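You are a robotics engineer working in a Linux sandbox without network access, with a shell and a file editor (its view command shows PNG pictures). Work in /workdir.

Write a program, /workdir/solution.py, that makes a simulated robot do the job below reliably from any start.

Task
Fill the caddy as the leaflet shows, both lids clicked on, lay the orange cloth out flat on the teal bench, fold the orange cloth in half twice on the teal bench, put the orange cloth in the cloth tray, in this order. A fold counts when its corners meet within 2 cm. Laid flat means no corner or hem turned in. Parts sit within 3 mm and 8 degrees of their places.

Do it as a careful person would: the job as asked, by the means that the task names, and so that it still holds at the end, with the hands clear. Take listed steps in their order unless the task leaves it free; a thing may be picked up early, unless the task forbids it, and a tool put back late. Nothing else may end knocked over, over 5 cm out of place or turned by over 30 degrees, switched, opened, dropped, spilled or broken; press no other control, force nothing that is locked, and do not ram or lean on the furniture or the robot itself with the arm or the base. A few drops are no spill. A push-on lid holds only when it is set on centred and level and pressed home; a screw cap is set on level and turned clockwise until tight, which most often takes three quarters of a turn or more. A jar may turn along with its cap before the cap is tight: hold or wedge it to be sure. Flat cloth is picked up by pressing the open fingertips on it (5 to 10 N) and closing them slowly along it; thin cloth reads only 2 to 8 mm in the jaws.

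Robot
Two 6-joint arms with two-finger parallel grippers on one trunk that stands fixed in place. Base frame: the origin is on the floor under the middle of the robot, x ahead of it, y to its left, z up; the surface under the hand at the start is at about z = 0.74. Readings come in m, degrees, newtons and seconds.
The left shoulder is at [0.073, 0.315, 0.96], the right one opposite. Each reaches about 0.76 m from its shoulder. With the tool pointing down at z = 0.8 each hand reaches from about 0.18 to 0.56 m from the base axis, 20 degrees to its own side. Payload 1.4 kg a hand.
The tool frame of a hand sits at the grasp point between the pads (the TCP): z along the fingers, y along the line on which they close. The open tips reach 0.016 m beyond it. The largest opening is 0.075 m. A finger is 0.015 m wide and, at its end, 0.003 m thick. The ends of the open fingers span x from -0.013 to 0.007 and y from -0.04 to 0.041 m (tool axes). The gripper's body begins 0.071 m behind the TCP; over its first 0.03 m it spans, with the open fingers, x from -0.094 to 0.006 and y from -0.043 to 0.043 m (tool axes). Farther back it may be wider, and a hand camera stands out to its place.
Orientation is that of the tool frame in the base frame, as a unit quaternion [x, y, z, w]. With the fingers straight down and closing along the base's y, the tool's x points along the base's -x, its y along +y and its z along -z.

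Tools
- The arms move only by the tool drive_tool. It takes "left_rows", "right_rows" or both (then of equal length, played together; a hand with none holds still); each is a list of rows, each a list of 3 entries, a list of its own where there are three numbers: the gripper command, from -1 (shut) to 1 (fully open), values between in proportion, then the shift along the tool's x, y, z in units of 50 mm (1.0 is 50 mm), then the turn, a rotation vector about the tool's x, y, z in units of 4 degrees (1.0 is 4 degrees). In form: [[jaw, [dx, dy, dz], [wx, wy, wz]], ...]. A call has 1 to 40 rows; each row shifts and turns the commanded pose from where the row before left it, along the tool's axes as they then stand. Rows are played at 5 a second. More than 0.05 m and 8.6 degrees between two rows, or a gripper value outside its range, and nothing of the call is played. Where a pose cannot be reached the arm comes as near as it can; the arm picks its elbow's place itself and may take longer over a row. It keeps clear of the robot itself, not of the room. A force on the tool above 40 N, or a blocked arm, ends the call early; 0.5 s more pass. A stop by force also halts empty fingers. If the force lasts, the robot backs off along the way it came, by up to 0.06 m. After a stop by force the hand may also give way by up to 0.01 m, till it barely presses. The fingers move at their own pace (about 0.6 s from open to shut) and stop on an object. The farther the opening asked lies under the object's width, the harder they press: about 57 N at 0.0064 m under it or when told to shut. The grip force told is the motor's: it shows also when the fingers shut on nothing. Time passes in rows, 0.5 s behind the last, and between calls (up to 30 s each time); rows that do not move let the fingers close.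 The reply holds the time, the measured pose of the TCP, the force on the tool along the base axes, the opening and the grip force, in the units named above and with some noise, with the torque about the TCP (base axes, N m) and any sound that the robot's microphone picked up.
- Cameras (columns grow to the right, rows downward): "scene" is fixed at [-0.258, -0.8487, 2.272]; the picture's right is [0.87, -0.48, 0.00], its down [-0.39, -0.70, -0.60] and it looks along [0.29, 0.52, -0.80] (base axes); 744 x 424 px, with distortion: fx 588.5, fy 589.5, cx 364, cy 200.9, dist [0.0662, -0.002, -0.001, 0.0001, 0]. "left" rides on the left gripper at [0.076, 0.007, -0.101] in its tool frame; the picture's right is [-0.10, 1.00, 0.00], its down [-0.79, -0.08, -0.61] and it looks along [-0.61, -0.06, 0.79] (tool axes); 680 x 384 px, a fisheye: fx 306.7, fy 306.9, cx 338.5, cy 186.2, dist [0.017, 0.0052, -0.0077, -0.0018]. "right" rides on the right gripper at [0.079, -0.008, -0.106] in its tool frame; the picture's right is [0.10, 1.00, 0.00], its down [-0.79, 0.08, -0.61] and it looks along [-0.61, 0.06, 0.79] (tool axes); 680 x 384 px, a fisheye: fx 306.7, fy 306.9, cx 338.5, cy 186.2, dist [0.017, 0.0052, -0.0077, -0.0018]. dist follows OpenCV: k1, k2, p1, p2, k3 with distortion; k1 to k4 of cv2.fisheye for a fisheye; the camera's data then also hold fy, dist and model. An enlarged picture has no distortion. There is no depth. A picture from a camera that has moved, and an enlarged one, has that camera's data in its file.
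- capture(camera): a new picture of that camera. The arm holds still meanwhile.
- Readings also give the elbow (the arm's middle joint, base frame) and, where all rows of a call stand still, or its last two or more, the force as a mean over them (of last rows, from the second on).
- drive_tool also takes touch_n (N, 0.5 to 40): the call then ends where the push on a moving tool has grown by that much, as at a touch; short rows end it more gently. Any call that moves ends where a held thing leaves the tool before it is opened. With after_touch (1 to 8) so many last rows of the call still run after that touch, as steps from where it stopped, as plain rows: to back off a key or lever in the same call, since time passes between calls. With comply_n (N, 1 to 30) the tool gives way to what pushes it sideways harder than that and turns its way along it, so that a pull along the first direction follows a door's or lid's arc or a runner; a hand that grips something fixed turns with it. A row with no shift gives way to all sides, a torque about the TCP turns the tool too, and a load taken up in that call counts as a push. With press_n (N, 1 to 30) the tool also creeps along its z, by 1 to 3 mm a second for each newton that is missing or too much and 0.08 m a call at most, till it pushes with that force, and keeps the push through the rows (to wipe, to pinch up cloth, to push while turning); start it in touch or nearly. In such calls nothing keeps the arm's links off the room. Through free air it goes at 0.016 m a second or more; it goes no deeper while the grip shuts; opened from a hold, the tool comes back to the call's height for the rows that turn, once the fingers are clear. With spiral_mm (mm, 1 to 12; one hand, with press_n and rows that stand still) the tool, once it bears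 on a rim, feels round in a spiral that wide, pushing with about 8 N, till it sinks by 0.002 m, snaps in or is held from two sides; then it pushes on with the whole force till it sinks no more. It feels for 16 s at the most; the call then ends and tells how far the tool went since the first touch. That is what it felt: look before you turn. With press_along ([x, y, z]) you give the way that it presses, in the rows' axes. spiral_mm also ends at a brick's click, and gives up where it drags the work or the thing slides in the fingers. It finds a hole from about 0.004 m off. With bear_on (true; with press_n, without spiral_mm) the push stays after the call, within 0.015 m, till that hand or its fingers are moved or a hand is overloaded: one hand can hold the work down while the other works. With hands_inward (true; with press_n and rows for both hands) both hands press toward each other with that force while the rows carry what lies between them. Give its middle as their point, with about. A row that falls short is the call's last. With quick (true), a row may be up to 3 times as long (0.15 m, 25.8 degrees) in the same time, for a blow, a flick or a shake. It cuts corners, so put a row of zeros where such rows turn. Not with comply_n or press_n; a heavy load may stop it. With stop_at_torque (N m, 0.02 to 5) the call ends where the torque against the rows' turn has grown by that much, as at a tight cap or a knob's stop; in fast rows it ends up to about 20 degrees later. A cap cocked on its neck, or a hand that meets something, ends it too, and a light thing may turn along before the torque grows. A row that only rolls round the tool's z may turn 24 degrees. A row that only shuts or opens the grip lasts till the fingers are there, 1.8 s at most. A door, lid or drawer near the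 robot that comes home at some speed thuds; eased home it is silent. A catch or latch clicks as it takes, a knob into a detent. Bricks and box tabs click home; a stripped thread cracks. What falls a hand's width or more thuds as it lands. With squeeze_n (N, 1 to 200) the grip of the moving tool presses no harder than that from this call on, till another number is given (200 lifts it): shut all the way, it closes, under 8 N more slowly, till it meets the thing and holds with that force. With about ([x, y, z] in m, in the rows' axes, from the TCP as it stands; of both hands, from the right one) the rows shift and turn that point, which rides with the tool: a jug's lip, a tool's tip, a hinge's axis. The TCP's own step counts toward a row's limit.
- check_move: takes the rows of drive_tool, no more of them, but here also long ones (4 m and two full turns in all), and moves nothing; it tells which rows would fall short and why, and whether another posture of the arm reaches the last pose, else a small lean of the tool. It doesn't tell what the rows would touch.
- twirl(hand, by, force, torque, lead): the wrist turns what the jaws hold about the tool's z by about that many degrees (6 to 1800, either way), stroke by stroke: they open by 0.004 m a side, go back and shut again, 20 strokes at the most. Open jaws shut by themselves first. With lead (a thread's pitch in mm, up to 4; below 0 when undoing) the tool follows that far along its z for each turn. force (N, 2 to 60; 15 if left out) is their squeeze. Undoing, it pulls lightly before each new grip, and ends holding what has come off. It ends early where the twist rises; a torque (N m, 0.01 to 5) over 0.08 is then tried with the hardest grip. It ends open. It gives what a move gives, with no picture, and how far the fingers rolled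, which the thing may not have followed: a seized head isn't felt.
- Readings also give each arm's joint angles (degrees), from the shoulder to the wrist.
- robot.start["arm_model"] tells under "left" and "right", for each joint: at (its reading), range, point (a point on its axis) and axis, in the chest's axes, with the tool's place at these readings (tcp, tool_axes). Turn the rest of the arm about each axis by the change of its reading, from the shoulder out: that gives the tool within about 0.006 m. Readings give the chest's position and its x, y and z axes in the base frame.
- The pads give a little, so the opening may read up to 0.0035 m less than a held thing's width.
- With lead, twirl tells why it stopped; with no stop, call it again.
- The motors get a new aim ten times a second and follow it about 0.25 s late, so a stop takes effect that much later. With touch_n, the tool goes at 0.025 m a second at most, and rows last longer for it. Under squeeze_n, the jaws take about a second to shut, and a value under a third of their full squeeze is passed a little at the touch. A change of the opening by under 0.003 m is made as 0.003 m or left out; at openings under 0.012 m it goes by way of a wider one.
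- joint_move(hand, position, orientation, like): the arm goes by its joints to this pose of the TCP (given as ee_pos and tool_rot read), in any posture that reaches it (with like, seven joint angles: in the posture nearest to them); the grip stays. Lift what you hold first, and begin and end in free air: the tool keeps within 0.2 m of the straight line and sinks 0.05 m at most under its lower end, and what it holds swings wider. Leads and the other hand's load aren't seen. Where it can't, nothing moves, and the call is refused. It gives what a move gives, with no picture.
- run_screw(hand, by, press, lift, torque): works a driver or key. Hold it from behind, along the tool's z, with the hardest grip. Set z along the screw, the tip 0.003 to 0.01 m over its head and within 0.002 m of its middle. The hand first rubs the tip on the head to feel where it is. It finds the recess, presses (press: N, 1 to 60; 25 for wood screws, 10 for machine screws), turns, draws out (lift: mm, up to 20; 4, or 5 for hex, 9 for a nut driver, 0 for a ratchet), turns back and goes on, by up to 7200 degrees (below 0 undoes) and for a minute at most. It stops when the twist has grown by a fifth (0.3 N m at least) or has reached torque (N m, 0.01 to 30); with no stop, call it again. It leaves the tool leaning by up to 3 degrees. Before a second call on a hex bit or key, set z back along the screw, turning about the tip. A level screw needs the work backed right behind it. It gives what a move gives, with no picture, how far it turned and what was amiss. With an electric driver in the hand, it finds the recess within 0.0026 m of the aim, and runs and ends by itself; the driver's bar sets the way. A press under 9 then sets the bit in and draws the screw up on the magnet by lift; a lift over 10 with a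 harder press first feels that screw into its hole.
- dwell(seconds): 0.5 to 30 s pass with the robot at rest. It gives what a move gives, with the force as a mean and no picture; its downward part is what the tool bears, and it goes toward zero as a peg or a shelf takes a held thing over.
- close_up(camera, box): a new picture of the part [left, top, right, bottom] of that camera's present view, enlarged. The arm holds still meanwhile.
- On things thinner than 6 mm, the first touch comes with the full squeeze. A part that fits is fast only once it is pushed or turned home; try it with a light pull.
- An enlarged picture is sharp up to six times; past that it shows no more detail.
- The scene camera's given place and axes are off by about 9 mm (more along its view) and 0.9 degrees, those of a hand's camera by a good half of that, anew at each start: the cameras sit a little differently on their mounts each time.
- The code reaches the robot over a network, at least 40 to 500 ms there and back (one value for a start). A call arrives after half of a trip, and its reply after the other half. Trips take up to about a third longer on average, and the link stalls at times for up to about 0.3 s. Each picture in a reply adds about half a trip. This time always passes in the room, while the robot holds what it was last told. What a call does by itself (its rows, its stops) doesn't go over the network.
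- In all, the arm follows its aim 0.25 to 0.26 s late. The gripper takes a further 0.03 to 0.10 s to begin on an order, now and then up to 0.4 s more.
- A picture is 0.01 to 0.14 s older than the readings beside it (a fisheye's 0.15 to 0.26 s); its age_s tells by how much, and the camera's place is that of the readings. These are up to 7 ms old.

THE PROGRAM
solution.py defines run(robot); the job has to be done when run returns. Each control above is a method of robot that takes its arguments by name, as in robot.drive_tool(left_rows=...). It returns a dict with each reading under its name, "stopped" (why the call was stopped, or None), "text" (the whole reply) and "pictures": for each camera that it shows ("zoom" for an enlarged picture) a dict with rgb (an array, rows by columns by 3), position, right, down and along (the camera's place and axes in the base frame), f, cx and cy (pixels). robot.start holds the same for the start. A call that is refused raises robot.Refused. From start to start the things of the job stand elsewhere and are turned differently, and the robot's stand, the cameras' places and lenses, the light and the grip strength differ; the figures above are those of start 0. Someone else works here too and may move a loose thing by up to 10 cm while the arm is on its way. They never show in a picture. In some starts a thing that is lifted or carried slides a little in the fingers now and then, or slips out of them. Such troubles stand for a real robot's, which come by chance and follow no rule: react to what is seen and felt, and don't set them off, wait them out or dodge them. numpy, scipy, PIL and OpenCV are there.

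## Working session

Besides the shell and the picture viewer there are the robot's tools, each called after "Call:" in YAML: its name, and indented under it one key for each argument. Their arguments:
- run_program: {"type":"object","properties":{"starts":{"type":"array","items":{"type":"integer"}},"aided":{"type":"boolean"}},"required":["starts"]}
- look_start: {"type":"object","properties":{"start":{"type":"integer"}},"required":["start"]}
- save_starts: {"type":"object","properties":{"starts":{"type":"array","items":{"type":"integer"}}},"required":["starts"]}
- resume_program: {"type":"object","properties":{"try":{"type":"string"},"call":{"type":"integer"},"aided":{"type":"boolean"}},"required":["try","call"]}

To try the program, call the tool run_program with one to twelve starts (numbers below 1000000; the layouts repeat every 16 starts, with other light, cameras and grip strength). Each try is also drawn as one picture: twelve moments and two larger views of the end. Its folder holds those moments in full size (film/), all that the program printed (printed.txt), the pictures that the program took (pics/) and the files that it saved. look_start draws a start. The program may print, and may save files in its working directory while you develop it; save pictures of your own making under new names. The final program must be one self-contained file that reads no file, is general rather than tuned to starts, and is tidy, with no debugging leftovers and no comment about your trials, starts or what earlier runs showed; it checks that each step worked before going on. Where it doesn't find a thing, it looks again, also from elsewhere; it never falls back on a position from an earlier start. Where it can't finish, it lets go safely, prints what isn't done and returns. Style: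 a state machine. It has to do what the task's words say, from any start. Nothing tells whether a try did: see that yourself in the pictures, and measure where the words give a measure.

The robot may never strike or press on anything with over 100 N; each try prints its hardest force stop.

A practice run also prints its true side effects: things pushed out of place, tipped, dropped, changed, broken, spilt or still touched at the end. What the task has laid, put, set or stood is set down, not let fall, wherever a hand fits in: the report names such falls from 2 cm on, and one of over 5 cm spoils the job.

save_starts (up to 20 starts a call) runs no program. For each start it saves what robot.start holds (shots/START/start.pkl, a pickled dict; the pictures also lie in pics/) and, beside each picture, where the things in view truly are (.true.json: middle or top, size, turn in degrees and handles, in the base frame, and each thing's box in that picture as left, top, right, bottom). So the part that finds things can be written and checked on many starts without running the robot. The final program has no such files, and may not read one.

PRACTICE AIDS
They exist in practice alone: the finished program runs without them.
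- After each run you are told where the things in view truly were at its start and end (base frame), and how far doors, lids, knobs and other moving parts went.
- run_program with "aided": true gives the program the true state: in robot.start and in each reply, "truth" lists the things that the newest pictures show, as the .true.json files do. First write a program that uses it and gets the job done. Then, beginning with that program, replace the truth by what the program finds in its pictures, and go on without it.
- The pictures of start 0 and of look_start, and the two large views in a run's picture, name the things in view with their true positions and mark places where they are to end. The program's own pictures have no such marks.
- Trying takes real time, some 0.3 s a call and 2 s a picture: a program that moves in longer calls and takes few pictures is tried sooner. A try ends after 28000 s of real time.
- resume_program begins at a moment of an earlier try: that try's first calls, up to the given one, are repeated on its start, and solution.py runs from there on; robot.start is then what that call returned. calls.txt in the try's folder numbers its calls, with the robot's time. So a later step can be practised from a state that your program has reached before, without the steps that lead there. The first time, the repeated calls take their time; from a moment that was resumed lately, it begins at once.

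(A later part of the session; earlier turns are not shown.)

```bash
cd /workdir; ls; ls src dev; wc -l src/*; cat src/p0_head.py
```

```text
dev
pics
runs
shots
solution.py
src
start0
tab.py
v
dev:
D.pkl
M.pkl
S.pkl
S2.pkl
a1.py
a10.py
a2.py
a3.py
a4.py
a5.py
a6.py
a7.py
a8.py
a9.py
arm0.py
c1.py
cam.py
cap.py
cap2.py
cap3.py
cap4.py
cap5.py
cap6.py
cap7.py
cap8.py
cap9.py
cuts.py
dry.sh
e1.py
e2.py
e3.py
e4.py
fake.py
fit0.py
gap.pkl
gap.py
gap2.py
k1.py
kin.py
lf.py
lib.py
poses.pkl
reach.py
reachtest.py
rel.py
s1.py
s10.py
s2.py
s3.py
s4.py
s5.py
s6.py
s7.py
s8.py
s9.py
seen.py
sheet.py
show.py
top.py

src:
build.sh
dbg.py
p0_head.py
p1_arm.py
p2_picture.py
p3_survey.py
p4_hands.py
t1.py
t2.py
t3.py
x0.py
x1.py
x2.py
x3.py
x4.py
    2 src/build.sh
   50 src/dbg.py
  133 src/p0_head.py
  342 src/p1_arm.py
  191 src/p2_picture.py
  213 src/p3_survey.py
  200 src/p4_hands.py
   17 src/t1.py
   17 src/t2.py
   20 src/t3.py
   27 src/x0.py
    8 src/x1.py
   11 src/x2.py
  131 src/x3.py
   31 src/x4.py
 1393 total
"""Fill the cleaning caddy, then flatten the cloth, fold it twice and put it in the tray."""
import itertools
import re
from collections import namedtuple

import cv2
import numpy as np
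from scipy.linalg import block_diag
from scipy.ndimage import gaussian_filter1d
from scipy.spatial.transform import Rotation

BENCH_Z = 0.74
HANDS = ("left", "right")
OPEN = 0.075
TIP = 0.015
UP = np.array([0.0, 0.0, 1.0])


class Trouble(Exception):
    """A step did not work; the state machine decides whether to try again."""


# ------------------------------------------------------------------ geometry

Pose = namedtuple("Pose", "p R")
Stance = namedtuple("Stance", "tip yaw lean")


def vec(*parts):
    return np.hstack(parts).astype(float)


def norm(v):
    return np.linalg.norm(v, axis=-1)


def unit(v):
    v = np.asarray(v, float)
    return v / (norm(v)[..., None] + 1e-12)


def dot(a, b):
    return (a * b).sum(-1)


def cross(a, b):
    return a[..., [1, 2, 0]] * b[..., [2, 0, 1]] - a[..., [2, 0, 1]] * b[..., [1, 2, 0]]


def spun(axis, angle, v):
    """Vectors turned about unit axes."""
    cos, sin = np.cos(angle)[..., None], np.sin(angle)[..., None]
    return v * cos + cross(axis, v) * sin + axis * dot(axis, v)[..., None] * (1 - cos)


def turn(rotvec):
    return cv2.Rodrigues(np.asarray(rotvec, float))[0]


def turn_of(matrix):
    return Rotation.from_matrix(matrix).as_rotvec()


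def squared_up(matrix):
    u, _, v = np.linalg.svd(matrix)
    return u @ v


def angle_about(axis, a, b):
    return np.arctan2(dot(axis, cross(a, b)), dot(a, b) - dot(a, axis) * dot(b, axis))


def wrapped(angle):
    return (angle + np.pi) % (2 * np.pi) - np.pi


def heading(v):
    return np.degrees(np.arctan2(v[1], v[0]))


def towards(degrees):
    angle = np.radians(degrees)
    return np.stack([np.cos(angle), np.sin(angle), 0 * angle], -1)


def pointing(yaw=0.0, lean=0.0):
    """Tool axes with the jaws level: the camera looks along yaw, and the fingers lean that way."""
    yaw, lean = np.broadcast_arrays(yaw, lean)
    across = towards(yaw + 90)
    along = spun(across, -np.radians(lean), -UP)
    return np.stack([cross(across, along), across, along], -1)


def tipped(tip, yaw, lean):
    """The tool's pose with the lowest edge of its fingertips at a point."""
    rot, edge = pointing(yaw, lean), 0.006 * np.clip(np.asarray(lean) / 10, 0, 1)
    return Pose(tip - rot[..., 2] * TIP - rot[..., 0] * edge[..., None], rot)


def stance_of(pose):
    yaw = heading(cross(pose.R[:, 1], UP))
    lean = np.degrees(np.arctan2(pose.R[:, 2] @ towards(yaw), -pose.R[2, 2]))
    return Stance(pose.p - tipped(0, yaw, lean).p, yaw, lean)


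def stacked(poses):
    return Pose(*map(np.array, zip(*poses)))


def picked(poses, which):
    return Pose(poses.p[which], poses.R[which])


def shifted(pose, by):
    return Pose(pose.p + by, pose.R)


def between(a, b, part):
    return Pose(a.p + (b.p - a.p) * part, a.R @ turn(turn_of(a.R.T @ b.R) * part))


def to_world(pose, points):
    return pose.p + np.asarray(points) @ pose.R.T


def carried(poses, points):
    """Where each of several poses takes the same points."""
    return poses.p[..., None, :] + points @ np.swapaxes(poses.R, -1, -2)


def to_local(pose, points):
    return (np.asarray(points) - pose.p) @ pose.R
```

```bash
cd /workdir; cat src/p1_arm.py
```

```text
# ---------------------------------------------------------------------- arms

JOINTS = [0, 1, 3, 4, 5, 6]
LIMIT_MARGIN = np.radians(3.0)
HAND_MASS_CENTRE = np.array([-0.04, 0.0, -0.12])
STIFFNESS = np.array([80.0, 80.0, 80.0, 10.0, 10.0, 10.0])
BACKMOST_SHOULDER = np.radians(-26)
LEAST_BEND = np.radians(15)
HAND_BALLS = np.array([(0, 0, 0), (-0.044, 0.035, -0.08), (-0.044, -0.035, -0.08), (-0.044, 0, -0.166),
                       (0.078, 0, -0.115)])
BALL_RADII = np.array([0.045, 0.058, 0.058, 0.065, 0.048, 0.075, 0.068, 0.068, 0.068])
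PLATFORM_EDGE = np.array([0.16, 0.87])


def apart(first, second):
    """The gap between two arms, given the middles of their balls."""
    return (norm(first[..., None, :] - second[..., None, :, :]) - BALL_RADII - BALL_RADII[:, None]).min((-1, -2))


class Chain:
    """Kinematics of one arm: a turret, three parallel pitch joints and a two-axis wrist."""

    def __init__(self, model, chest):
        self.at = np.radians(model["at"])[JOINTS]
        self.low, self.high = np.radians(model["range"])[JOINTS].T
        self.points = np.array(model["point"])[JOINTS] + chest
        self.axes = unit(np.array(model["axis"])[JOINTS])
        self.tool = Pose(np.array(model["tcp"]) + chest, squared_up(np.array(model["tool_axes"]).T))
        self.wrist = self.points[5] + self.axes[5] * ((self.points[4] - self.points[5]) @ self.axes[5])
        self.radial = cross(self.axes[1], UP)
        self.base = self.points[0]
        self.upper, self.fore = (self._in_plane(link) for link in np.diff(self.points[1:4], axis=0))
        self.low[1:3] = BACKMOST_SHOULDER, self.at[2] - np.angle(self.fore / self.upper) + LEAST_BEND

    def frames(self, q):
        """The tool's pose, and a point on and the direction of each joint's axis."""
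        rot, shift, points, axes = np.eye(3), np.zeros(3), [], []
        for point, axis, angle in zip(self.points, self.axes, q - self.at):
            points.append(rot @ point + shift)
            axes.append(rot @ axis)
            step = turn(axis * angle)
            shift, rot = shift + rot @ (point - step @ point), rot @ step
        return Pose(rot @ self.tool.p + shift, rot @ self.tool.R), np.array(points), np.array(axes)

    def forward(self, q):
        return self.frames(q)[0]

    def jacobian(self, q, at=None):
        pose, points, axes = self.frames(q)
        return np.vstack([np.cross(axes, (pose.p if at is None else at) - points).T, axes.T])

    def _in_plane(self, v):
        return v[..., 2] + 1j * dot(v, self.radial)

    def links(self, q):
        """Where the elbow and the forearm's end are, for one or many sets of joint angles."""
        swing, first, second = np.moveaxis(q - self.at, -1, 0)[:3]
        elbow = spun(self.axes[1], first, self.points[2] - self.points[1]) + self.points[1] - self.base
        end = spun(self.axes[1], first + second, self.points[3] - self.points[2]) + elbow
        return [self.base + spun(self.axes[0], swing, point) for point in (elbow, end)]

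    def inverse(self, pose):
        """Elbow-up joint angles for one or many poses; beyond reach the elbow comes out straight."""
        pitch_axis, tool = self.axes[1], self.tool
        wrist = pose.p + pose.R @ to_local(tool, self.wrist) - self.base
        swing = angle_about(UP, self.radial, wrist)
        wrist, back, along = (spun(UP, -swing, v) for v in (wrist, pose.R[..., 0], pose.R[..., 2]))
        tilt_axis = np.sign(self.axes[4] @ cross(pitch_axis, tool.R[:, 2])) * unit(cross(pitch_axis, along))
        pitch = angle_about(pitch_axis, self.axes[4], tilt_axis)
        link, tool_back, tool_along, roll_axis = (spun(pitch_axis, pitch, v) for v in (
            self.points[3] - self.wrist, tool.R[:, 0], tool.R[:, 2], self.axes[5]))
        span = self._in_plane(self.base + wrist + link - self.points[1])
        cosine = (abs(self.upper) ** 2 + abs(span) ** 2 - abs(self.fore) ** 2) / (2 * abs(self.upper) * abs(span))
        elbow = abs(self.upper) * span / abs(span) * np.exp(-1j * np.arccos(np.clip(cosine, -1, 1)))
        first, second = np.angle(elbow / self.upper), np.angle((span - elbow) / self.fore)
        tilt = angle_about(tilt_axis, tool_along, along)
        roll = angle_about(spun(tilt_axis, tilt, roll_axis), spun(tilt_axis, tilt, tool_back), back)
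        q = self.at + np.stack([swing * self.axes[0][2], first, second - first, pitch - second, tilt, roll], -1)
        middle = (self.low + self.high) / 2
        return middle + wrapped(q - middle)

    def room(self, q):
        return np.minimum(q - self.low, self.high - q).min(-1)

    def refine(self, q, pose, spread=0.001):
        """Joint angles near q that fit a read pose."""
        for _ in range(2):
            now, jac = self.forward(q), self.jacobian(q)
            weight = 1 / vec([1e-4] * 3, [spread] * 3)
            miss = vec(pose.p - now.p, turn_of(pose.R @ now.R.T)) * weight
            jac = jac * weight[:, None]
            q = q + np.linalg.solve(jac.T @ jac + np.eye(6) / 0.001 ** 2, jac.T @ miss)
        return q


class Arm:
    """One arm: its readings, the pose it was last told, its friction and its calibration."""

    def __init__(self, name, start):
        self.name = name
        self.chain = Chain(start["arm_model"][name], np.array(start["chest position"]))
        self.q = self.chain.at.copy()
        self.told = self.chain.tool
        self.jaw = self.width = start[name + "_width"]
        self.force = np.zeros(3)
        self.squeeze = 0.0
        self.drag = np.radians([[0.35, 1.1, 0.8, 0.8, 0.8, 0.8]]) * [[-1], [1]]
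        self.way = np.zeros(6)
        self.astray = False
        self.errors = np.zeros(13)
        camera = Picture(start["pictures"][name]).pose
        self.mount = Pose(to_local(self.chain.tool, camera.p), self.chain.tool.R.T @ camera.R)

    def read(self, reply):
        name = self.name
        if name + "_ee_pos" not in reply:
            return
        pose = Pose(np.array(reply[name + "_ee_pos"]), Rotation.from_quat(reply[name + "_tool_rot"]).as_matrix())
        self.q = self.chain.refine(np.radians(reply[name + "_joint angles"])[JOINTS], pose)
        self.width = reply[name + "_width"]
        self.squeeze = reply[name + "_finger_force"]
        self.force = np.array(reply.get(name + "_mean force", reply[name + "_force"]))

    def error_basis(self, q, pose):
        """How the joints' true angles depend on their errors: offsets, the elbow's sag and the turret's scale."""
        chain = self.chain
        lever = pose.p + pose.R @ HAND_MASS_CENTRE - chain.links(q)[0]
        basis = np.tile(np.eye(6, 8), q.shape[:-1] + (1, 1))
        basis[..., 2, 6] = dot(cross(lever, -UP), spun(chain.axes[0], q[..., 0] - chain.at[0], chain.axes[2]))
        basis[..., 0, 7] = q[..., 0]
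        return basis

    def true_pose(self, q, errors):
        """The errors are eight of the joints, then the shift and the tilt of the arm's foot."""
        tool = self.chain.forward(q + self.error_basis(q, self.chain.forward(q)) @ errors[:8])
        foot, tilt = self.chain.base, turn(vec(errors[11:], 0))
        return Pose(foot + errors[8:11] + tilt @ (tool.p - foot), tilt @ tool.R)

    def error_jacobian(self, q):
        pose = self.chain.forward(q)
        swivel = np.cross(np.eye(3), pose.p - self.chain.base).T
        foot = np.block([[np.eye(3), swivel], [np.zeros((3, 3)), np.eye(3)]])
        return np.hstack([self.chain.jacobian(q) @ self.error_basis(q, pose), foot[:, :5]])

    @property
    def pose(self):
        return self.true_pose(self.q, self.errors)

    def solve(self, pose):
        """The readings at which the tool truly has a pose, or each of many."""
        foot, tilt = self.chain.base, turn(vec(self.errors[11:], 0))
        pose = Pose(foot + (pose.p - foot - self.errors[8:11]) @ tilt, tilt.T @ pose.R)
        q = self.chain.inverse(pose)
        return q - self.error_basis(q, pose) @ self.errors[:8]

    def reaches(self, pose, margin=LIMIT_MARGIN):
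        return self.chain.room(self.solve(pose)) >= margin

    def balls(self, pose):
        """The middles of balls that enclose hand and forearm."""
        elbow, end = (point[..., None, :] for point in self.chain.links(self.solve(pose)))
        return np.concatenate([carried(pose, HAND_BALLS), end + (elbow - end) * [[0], [0.25], [0.5], [0.8]]], -2)

    def comfortable(self, pose, sag=0.0):
        """Whether poses are well in reach and, even if commanded that much lower, clear of the robot's platform."""
        beyond = np.maximum(self.balls(pose)[..., ::2] - PLATFORM_EDGE - [0, sag], 0)
        return self.reaches(pose, 2 * LIMIT_MARGIN) & np.all(norm(beyond) > BALL_RADII - 0.005, -1)

    def joints_for(self, pose):
        if not self.reaches(pose, 0.0):
            raise Trouble(f"the {self.name} hand cannot reach {np.round(pose.p, 3)}")
        return self.solve(pose)

    @property
    def lag(self):
        return self.chain.refine(self.chain.inverse(self.told), self.told) - self.q

    def commands(self, path, share=1.0):
        """Joint commands that lead each moving joint by its friction."""
        lead, before, out = self.lag.clip(*self.drag), self.q, []
        for q in path:
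            moving = np.abs(q - before) > np.radians(0.025)
            way = np.sign(q - before)
            drag = np.where(way > 0, self.drag[1], self.drag[0])
            lead = np.where(moving, drag * share, lead)
            self.way = np.where(moving, way, self.way)
            before = np.where(moving, q, before)
            out.append(q + lead if self.chain.room(q + lead) > 0 else q)
        return out

    def effort(self, force, point):
        """The lead of the joints that makes a point of the tool push with a force."""
        at = to_world(self.chain.forward(self.q), point)
        return self.chain.jacobian(self.q, at)[:3].T @ force / STIFFNESS

    def learn(self, before):
        """Take the lag of the joints that have just slid as their friction."""
        lag = self.lag
        for joint, moved in enumerate(self.q - before):
            if moved * self.way[joint] > np.radians(0.08) and abs(lag[joint]) < np.radians(3):
                side = int(moved > 0)
                gain = 0.8 if abs(moved) < np.radians(3) else 0.3
                self.drag[side, joint] += gain * (lag[joint] - self.drag[side, joint])
        self.drag.sort(axis=0)


class Motion:
    """Moves the arms in true coordinates and takes pictures."""

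    def __init__(self, robot):
        self.robot = robot
        self.arms = {name: Arm(name, robot.start) for name in HANDS}
        self.reply = robot.start

    def call(self, control, **arguments):
        try:
            reply = getattr(self.robot, control)(**arguments)
        except self.robot.Refused as refusal:
            raise Trouble(f"{control} was refused: {refusal}") from refusal
        for arm in self.arms.values():
            arm.read(reply)
        self.reply = reply
        return reply

    def play(self, tracks, **options):
        """Play lists of (commanded pose, opening), one for each arm. True if all of it ran."""
        count = max(len(track) for track in tracks.values())
        tracks = {arm: [(arm.told, arm.jaw)] + track + track[-1:] * (count - len(track))
                  for arm, track in tracks.items()}
        steps = {arm: [track[0]] for arm, track in tracks.items()}
        for i in range(count):
            pairs = {arm: track[i:i + 2] for arm, track in tracks.items()}
            size = max(max(norm(b.p - a.p) / 0.049, norm(turn_of(a.R.T @ b.R)) / np.radians(8.4))
                       for (a, _), (b, _) in pairs.values())
            parts = int(size) + 1
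            for arm, ((a, _), (b, jaw)) in pairs.items():
                steps[arm] += [(between(a, b, (k + 1) / parts), jaw) for k in range(parts)]
        total = len(next(iter(steps.values()))) - 1
        return all(self._drive({arm: track[i:i + 41] for arm, track in steps.items()}, options)
                   for i in range(0, total, 40))

    def _drive(self, tracks, options):
        rows = {arm.name + "_rows": [[float(np.clip(2 * jaw / OPEN - 1, -1, 1)),
                                      (to_local(a, b.p) / 0.05).round(7).tolist(),
                                      (np.degrees(turn_of(a.R.T @ b.R)) / 4).round(7).tolist()]
                                     for (a, _), (b, jaw) in zip(track, track[1:])]
                for arm, track in tracks.items()}
        reply = self.call("drive_tool", **rows, **options)
        cut = reply["stopped"] or "out of reach" in reply["text"]
        row = re.search(r"row (\d+)", reply["stopped"] or reply["text"]) if cut else None
        for arm, track in tracks.items():
            last = min(int(row.group(1)), len(track) - 1) if row else len(track) - 1
            arm.told, arm.jaw = track[last]
            now = arm.chain.forward(arm.q)
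            if "now the measured one" in reply["text"]:
                arm.told = now
            elif "row's line" in reply["text"]:
                along = unit(arm.told.p - track[last - 1][0].p)
                arm.told = shifted(arm.told, along * ((now.p - arm.told.p) @ along))
            elif cut:
                arm.told = between(track[last - 1][0], arm.told, 0.5)
            arm.astray |= bool(cut) and "now the measured one" not in reply["text"]
        return not cut

    def follow(self, paths, jaws=None, share=1.0, rest=0, **options):
        """Take the arms through lists of joint readings, one a row."""
        tracks, befores = {}, {}
        for arm, path in paths.items():
            jaw = arm.jaw if jaws is None else jaws
            track = [(arm.chain.forward(q), jaw) for q in arm.commands(path, share)]
            tracks[arm], befores[arm] = track + track[-1:] * rest, arm.q
        done = self.play(tracks, **options)
        if done and "press_n" not in options:
            for arm, before in befores.items():
                arm.learn(before)
        return done

    @staticmethod
    def paces(length, step):
        """Parts of a way, one a row, that start and end gently."""
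        count = int(np.ceil(length / step)) or 1
        weights = np.minimum(np.minimum(np.arange(1, count + 3), np.arange(count + 2, 0, -1)), 3.0)
        if count < 3:
            weights = np.ones(count)
        return np.cumsum(weights) / weights.sum()

    def through(self, ways, step, **options):
        """Move at an even pace through lists of joint readings, equally many for each arm."""
        knots = {arm: np.array([arm.q, *way]) for arm, way in ways.items()}
        lengths = [np.maximum(norm(np.diff([arm.chain.forward(q).p for q in way], axis=0)),
                              0.25 * np.abs(np.diff(way, axis=0)).max(1)) for arm, way in knots.items()]
        marks = vec(0, np.cumsum(np.max(lengths, 0) + 1e-6))
        parts = self.paces(marks[-1], step) * marks[-1]
        return self.follow({arm: np.column_stack([np.interp(parts, marks, joint) for joint in way.T])
                            for arm, way in knots.items()}, **options)

    def straight(self, goals, step=0.02, **options):
        """Move the tools along straight lines, cutting past what is out of reach on the way."""
        ways = {}
        for arm, goal in goals.items():
            poses = [between(arm.pose, goal, part) for part in np.arange(1, 8) / 8]
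            way = np.array([arm.q, *map(arm.solve, poses), arm.joints_for(goal)])
            known = np.flatnonzero(vec(1, arm.chain.room(way[1:]) >= 0))
            ways[arm] = np.column_stack([np.interp(range(1, 9), known, joint) for joint in way[known].T])
        return self.through(ways, step, **options)

    def settle(self, goals, within=0.0005, tries=5, point=np.zeros(3)):
        """Creep on until a point of each tool is where the goals have it."""
        for _ in range(tries):
            paths = {}
            for arm, goal in goals.items():
                now = arm.pose
                if (norm(to_world(now, point) - to_world(goal, point)) > within
                        or norm(turn_of(goal.R @ now.R.T)) > np.radians(0.2) + within * 8):
                    paths[arm] = [arm.joints_for(goal)]
            if not paths or not self.follow(paths, share=0.95, rest=1):
                return

    def regain(self, arm):
        """In free air, make sure of the commanded pose after a call that was cut short."""
        if arm.astray:
            now = arm.chain.forward(arm.q)
            self.call("joint_move", hand=arm.name, position=now.p.tolist(),
                      orientation=Rotation.from_matrix(now.R).as_quat().tolist())
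            arm.told, arm.astray = now, False

    def push(self, loads, point=(0, 0, TIP), rows=3, **options):
        """Lead each tool from where it stands so that a point of it presses with a force."""
        return self.play({arm: [(arm.chain.forward(arm.q + arm.lag + arm.effort(force, point) * share), arm.jaw)
                                for share in np.arange(1, rows + 1) / rows] for arm, force in loads.items()}, **options)

    def grip(self, arms, opening, rows=1, **options):
        """Open or shut the fingers, evenly over some rows."""
        return self.play({arm: [(arm.told, jaw) for jaw in np.linspace(arm.jaw, opening, rows + 1)[1:]]
                          for arm in arms}, **options)

    def picture(self, camera, box=None):
        if box is None:
            return Picture(self.call("capture", camera=camera)["pictures"][camera])
        return Picture(self.call("close_up", camera=camera, box=[int(v) for v in box])["pictures"]["zoom"])
```

```bash
cd /workdir; cat src/p4_hands.py
```

```text
# ------------------------------------------------------------ looking and going

CRUISE = 0.95
ARM_GAP = 0.015
VIEWS = ((0, 0, 0, 0.36), (-50, 10, 15, 0.30), (45, 25, -15, 0.33), (-20, 35, 0, 0.40), (25, -8, 20, 0.30),
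         (-75, 0, -15, 0.33), (70, 5, 10, 0.32))
YAW_STEPS, LEAN_STEPS = (grid.ravel() for grid in np.meshgrid(np.arange(-120.0, 121, 6), np.arange(-60.0, 81, 4)))
Post = namedtuple("Post", "foot radius height")


class Hands(Motion):
    """Motion that is guided by the hand cameras."""

    def __init__(self, robot):
        super().__init__(robot)
        self.survey = Survey(self.arms.values())
        self.left, self.right = self.arms["left"], self.arms["right"]
        self.own = {self.left: "caddy", self.right: "tray"}
        self.posts = {}

    def look(self, arm, box=None, fixtures=(), search=False):
        """A posed picture; the named fixtures in it refine the calibration."""
        picture = self.survey.adopt(self.picture(arm.name, box), arm)
        picture.shows = [name for name in fixtures if self.survey.observe(picture, name, search)]
        return picture

    @staticmethod
    def viewing(arm, target, rot, distance, down=17.0, aside=0.0):
        """The tool's pose from which a target shows at these angles from the fingers' direction."""
        sight = unit(vec(-np.tan(np.radians(down)), np.tan(np.radians(aside)), 1))
        return Pose(target - rot @ (sight * distance + arm.mount.p), rot)

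    @staticmethod
    def bearing(arm, point):
        return heading(point - arm.chain.base)

    def gaps(self, points, ignore=()):
        """How far points are from the caddy, the leaflet and walls beyond it, the tray's rim and the standing parts."""
        x, y, z = np.moveaxis(to_local(self.survey.pose_of("caddy"), points), -1, 0)
        caddy, tray = FIXTURES["caddy"], FIXTURES["tray"]
        across = np.abs(to_local(self.survey.pose_of("tray"), points)[..., :2]).max(-1)
        gaps = {"caddy": np.maximum.reduce([np.abs(x) - caddy.half[0], np.abs(y) - caddy.half[1], z - caddy.height]),
                "leaflet": np.maximum.reduce([0.05 + 0.6 * z - 0.8 * x, -0.16 - y, z - 0.26]),
                "walls": np.minimum(0.29 - x, 0.37 - y),
                "tray": np.maximum(np.abs(across - tray.half[0] + 0.003) - 0.003, z - tray.height)}
        for name, (foot, radius, height) in self.posts.items():
            gaps[name] = np.maximum(norm(points[..., :2] - foot[:2]) - radius, points[..., 2] - foot[2] - height)
        return np.minimum.reduce([gap for name, gap in gaps.items() if name not in ignore])

    def clearance(self, arm, poses, opening, ignore=()):
        """How far a hand keeps from all things at each of several poses; only the fingers may touch the bench."""
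        fingers, body = (carried(poses, points) for points in hand_points(opening))
        forearm = self.gaps(arm.balls(poses)[..., 5:, :]) - BALL_RADII[5:]
        return np.concatenate([self.gaps(fingers, ignore), self.gaps(body), body[..., 2] - BENCH_Z, forearm], -1).min(-1)

    def stances(self, wishes, opening, sag=0.0):
        """The stances nearest to the wished ones that are in reach and clear of all things and of each other."""
        options = []
        for arm, (tip, yaw, lean) in wishes.items():
            yaws, leans = yaw + YAW_STEPS, lean + LEAN_STEPS
            poses, costs = tipped(tip, yaws, leans), np.hypot(YAW_STEPS, 1.3 * LEAN_STEPS) + 30 * (leans < -0.5)
            good = np.flatnonzero(arm.comfortable(poses, sag) & (leans > -15))
            clear = self.clearance(arm, picked(poses, good), opening)
            if np.all(clear < 0):
                raise Trouble(f"the {arm.name} hand finds no room at {np.round(tip, 3)}")
            costs[good] = np.hypot(costs[good], 8000 * np.maximum(0.012 - clear, 0))
            good = good[clear >= 0]
            options.append((costs[good] ** 2, yaws[good], leans[good], arm.balls(picked(poses, good))))
        choice = self._pair(*options) if len(options) > 1 else [options[0][0].argmin()]
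        return {arm: Stance(wishes[arm].tip, yaws[i], leans[i])
                for arm, (_, yaws, leans, _), i in zip(wishes, options, choice)}

    @staticmethod
    def _pair(first, second):
        """The cheapest pair of two arms' options in which they keep clear of each other."""
        order = np.argsort(first[0][:, None] + second[0], axis=None)
        for start in range(0, min(len(order), 100000), 2000):
            i, j = np.divmod(order[start:start + 2000], len(second[0]))
            clear = np.flatnonzero(apart(first[3][i], second[3][j]) > ARM_GAP)
            if len(clear):
                return i[clear[0]], j[clear[0]]
        raise Trouble("the hands would meet")

    def sweep(self, ways, step=0.015, **options):
        """Take the fingertips through lists of wished stances, equally many for each arm."""
        knots = {arm: np.array([vec(*stance) for stance in (stance_of(arm.pose), *way)]) for arm, way in ways.items()}
        lengths = np.max([norm(np.diff(way, axis=0) * [1, 1, 1, 0.002, 0.002]) for way in knots.values()], 0)
        paths, last = {arm: [] for arm in ways}, {arm: way[0] for arm, way in knots.items()}
        for i, length in enumerate(lengths):
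            for part in np.linspace(0, 1, int(length / 0.04) + 2)[1:]:
                wishes = {arm: way[i] + (way[i + 1] - way[i]) * part for arm, way in knots.items()}
                stay = 0.0 if (i, part) == (len(lengths) - 1, 1) else 0.3
                wishes = {arm: Stance(wish[:3], *(wish + (last[arm] - wish) * stay)[3:]) for arm, wish in wishes.items()}
                for arm, stance in self.stances(wishes, max(arm.jaw for arm in ways)).items():
                    last[arm] = vec(*stance)
                    paths[arm].append(arm.solve(tipped(*stance)))
        return self.through(paths, step, **options)

    def raised(self, arm, pose, height):
        """A reachable pose at least this high, over or else behind the given one."""
        lifted = shifted(pose, UP * max(height - pose.p[2], 0))
        yaw = self.bearing(arm, pose.p)
        for back, lean in itertools.product((0, 0.03, 0.06, 0.1, 0.15), (0, 8, 16, 25)):
            goal = Pose(lifted.p - towards(yaw) * back, turn(towards(yaw - 90) * np.radians(lean)) @ pose.R)
            if arm.reaches(goal):
                return goal
        raise Trouble(f"the {arm.name} hand has no room above {np.round(pose.p, 3)}")

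    def swing(self, goals, detour=True, **options):
        """Turn each joint evenly, both arms together or one first, so that they keep clear of each other."""
        ways = {arm: np.linspace(arm.q, arm.joints_for(goals[arm]) if arm in goals else arm.q, 11) for arm in self.own}
        left, right = (arm.balls(stacked([arm.true_pose(q, arm.errors) for q in way])) for arm, way in ways.items())
        gaps, even = apart(left[:, None], right), np.arange(11)
        early, late = np.minimum(np.arange(21), 10), np.maximum(np.arange(21) - 10, 0)
        timing = max(((even, even), (early, late), (late, early)), key=lambda t: min(gaps[t][1:-1].min(), 2 * ARM_GAP))
        if detour and gaps[timing].min() < min(gaps[0, 0], ARM_GAP) - 0.008:
            homes = {arm: self.home(arm) for arm in self.own}
            return self.swing(homes, False) and self.swing(goals, False, **options)
        return self.through({arm: ways[arm][steps[1:]] for arm, steps in zip(ways, timing) if arm in goals}, 0.04,
                            **options)

    def travel(self, goals, height=CRUISE, **options):
        """Go up, across and down to the goals."""
        ups = {arm: self.raised(arm, arm.pose, height) for arm in goals if arm.pose.p[2] < height - 0.02}
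        overs = {arm: self.raised(arm, goal, height) for arm, goal in goals.items()}
        low = any(goal.p[2] < height for goal in goals.values())
        if not ((not ups or self.straight(ups, 0.025)) and self.swing(overs, **({} if low else options))
                and (not low or self.straight(goals, 0.025, **options))):
            raise Trouble(f"a move was stopped: {self.reply['stopped']}")

    @staticmethod
    def home(arm):
        """A pose on the hand's own side, high over the bench's front edge."""
        yaw = np.sign(arm.chain.base[1]) * 25
        return Pose(vec(arm.chain.base[:2], 1.0) + towards(yaw) * 0.24, pointing(yaw))

    def park(self, *arms):
        self.travel({arm: self.home(arm) for arm in arms}, jaws=OPEN)

    def find_fixtures(self):
        """Look about until each hand has seen its own fingers and, roughly, the fixture on its side."""
        blind, places = set(self.own), {}
        for aside, out, yaw in ((0, 0.22, 0), (0.1, 0.22, 25), (-0.1, 0.22, -25), (0, 0.3, 0), (0.1, 0.27, -40),
                                (-0.1, 0.27, 40), (0, 0.18, 50), (0, 0.18, -50)):
            arms = [arm for arm in self.own if arm in blind or arm not in places]
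            if not arms:
                break
            self.travel({arm: Pose(vec(arm.chain.base[:2] + [out, aside], 1.0), pointing(yaw, 8)) for arm in arms},
                        jaws=OPEN, rest=1)
            for arm in arms:
                picture = self.look(arm)
                if arm in blind and self.survey.observe_fingers(picture):
                    blind.remove(arm)
                place = self.survey.match(picture, self.own[arm])
                if place is not None:
                    places[arm] = vec(place[:2], BENCH_Z)
        if len(places) < len(self.own):
            raise Trouble("the caddy or the tray was not found")
        return places

    def fixture_view(self, arm, target, swing, lean, roll, distance):
        tray, yaw = self.own[arm] == "tray", self.bearing(arm, target) + swing * np.sign(arm.chain.base[1])
        for more, farther, down in itertools.product((0, 10, 20), (0, 0.04, -0.03), (19, 25)):
            rot = turn(towards(yaw) * np.radians(roll)) @ pointing(yaw, lean + more)
            goal = self.viewing(arm, target, rot, distance + farther + 0.04 * tray, down + 6 * tray)
            if goal.p[2] > 0.9 and arm.comfortable(goal):
                return goal
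        return None

    def calibrate(self):
        """Look at the fixtures from many sides, which tells how the arms truly stand."""
        places, seen = self.find_fixtures(), dict.fromkeys(self.own, 0)
        for view in VIEWS * 2:
            goals = {arm: self.fixture_view(arm, places[arm], *view) for arm in self.own if seen[arm] < 6}
            goals = {arm: goal for arm, goal in goals.items() if goal is not None}
            if goals:
                self.travel(goals, 0.9, rest=1)
            for arm in goals:
                if self.look(arm, fixtures=[self.own[arm]], search=True).shows:
                    places[arm] = self.survey.pose_of(self.own[arm]).p
                    seen[arm] += 1
        if min(seen.values()) < 3:
            raise Trouble("the caddy or the tray was not seen clearly")
        for arm, other in ((self.left, self.right), (self.right, self.left)):
            self.park(other)
            self.look_across(arm, self.own[other])
        self.park(self.right)

    def look_across(self, arm, name):
        """Look at the other hand's fixture, which ties the two arms' calibrations together."""
        target, side = self.survey.pose_of(name).p, np.sign(arm.chain.base[1])
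        for spot in ((0.33, 0.02 * side), (0.42, 0.08 * side), (0.25, 0.0)):
            yaw = heading(target - vec(spot, 0))
            goal = Pose(vec(spot, 1.02), pointing(yaw, 25))
            if arm.comfortable(goal):
                self.travel({arm: goal}, rest=1)
                if self.look(arm, fixtures=[name], search=True).shows:
                    return
```

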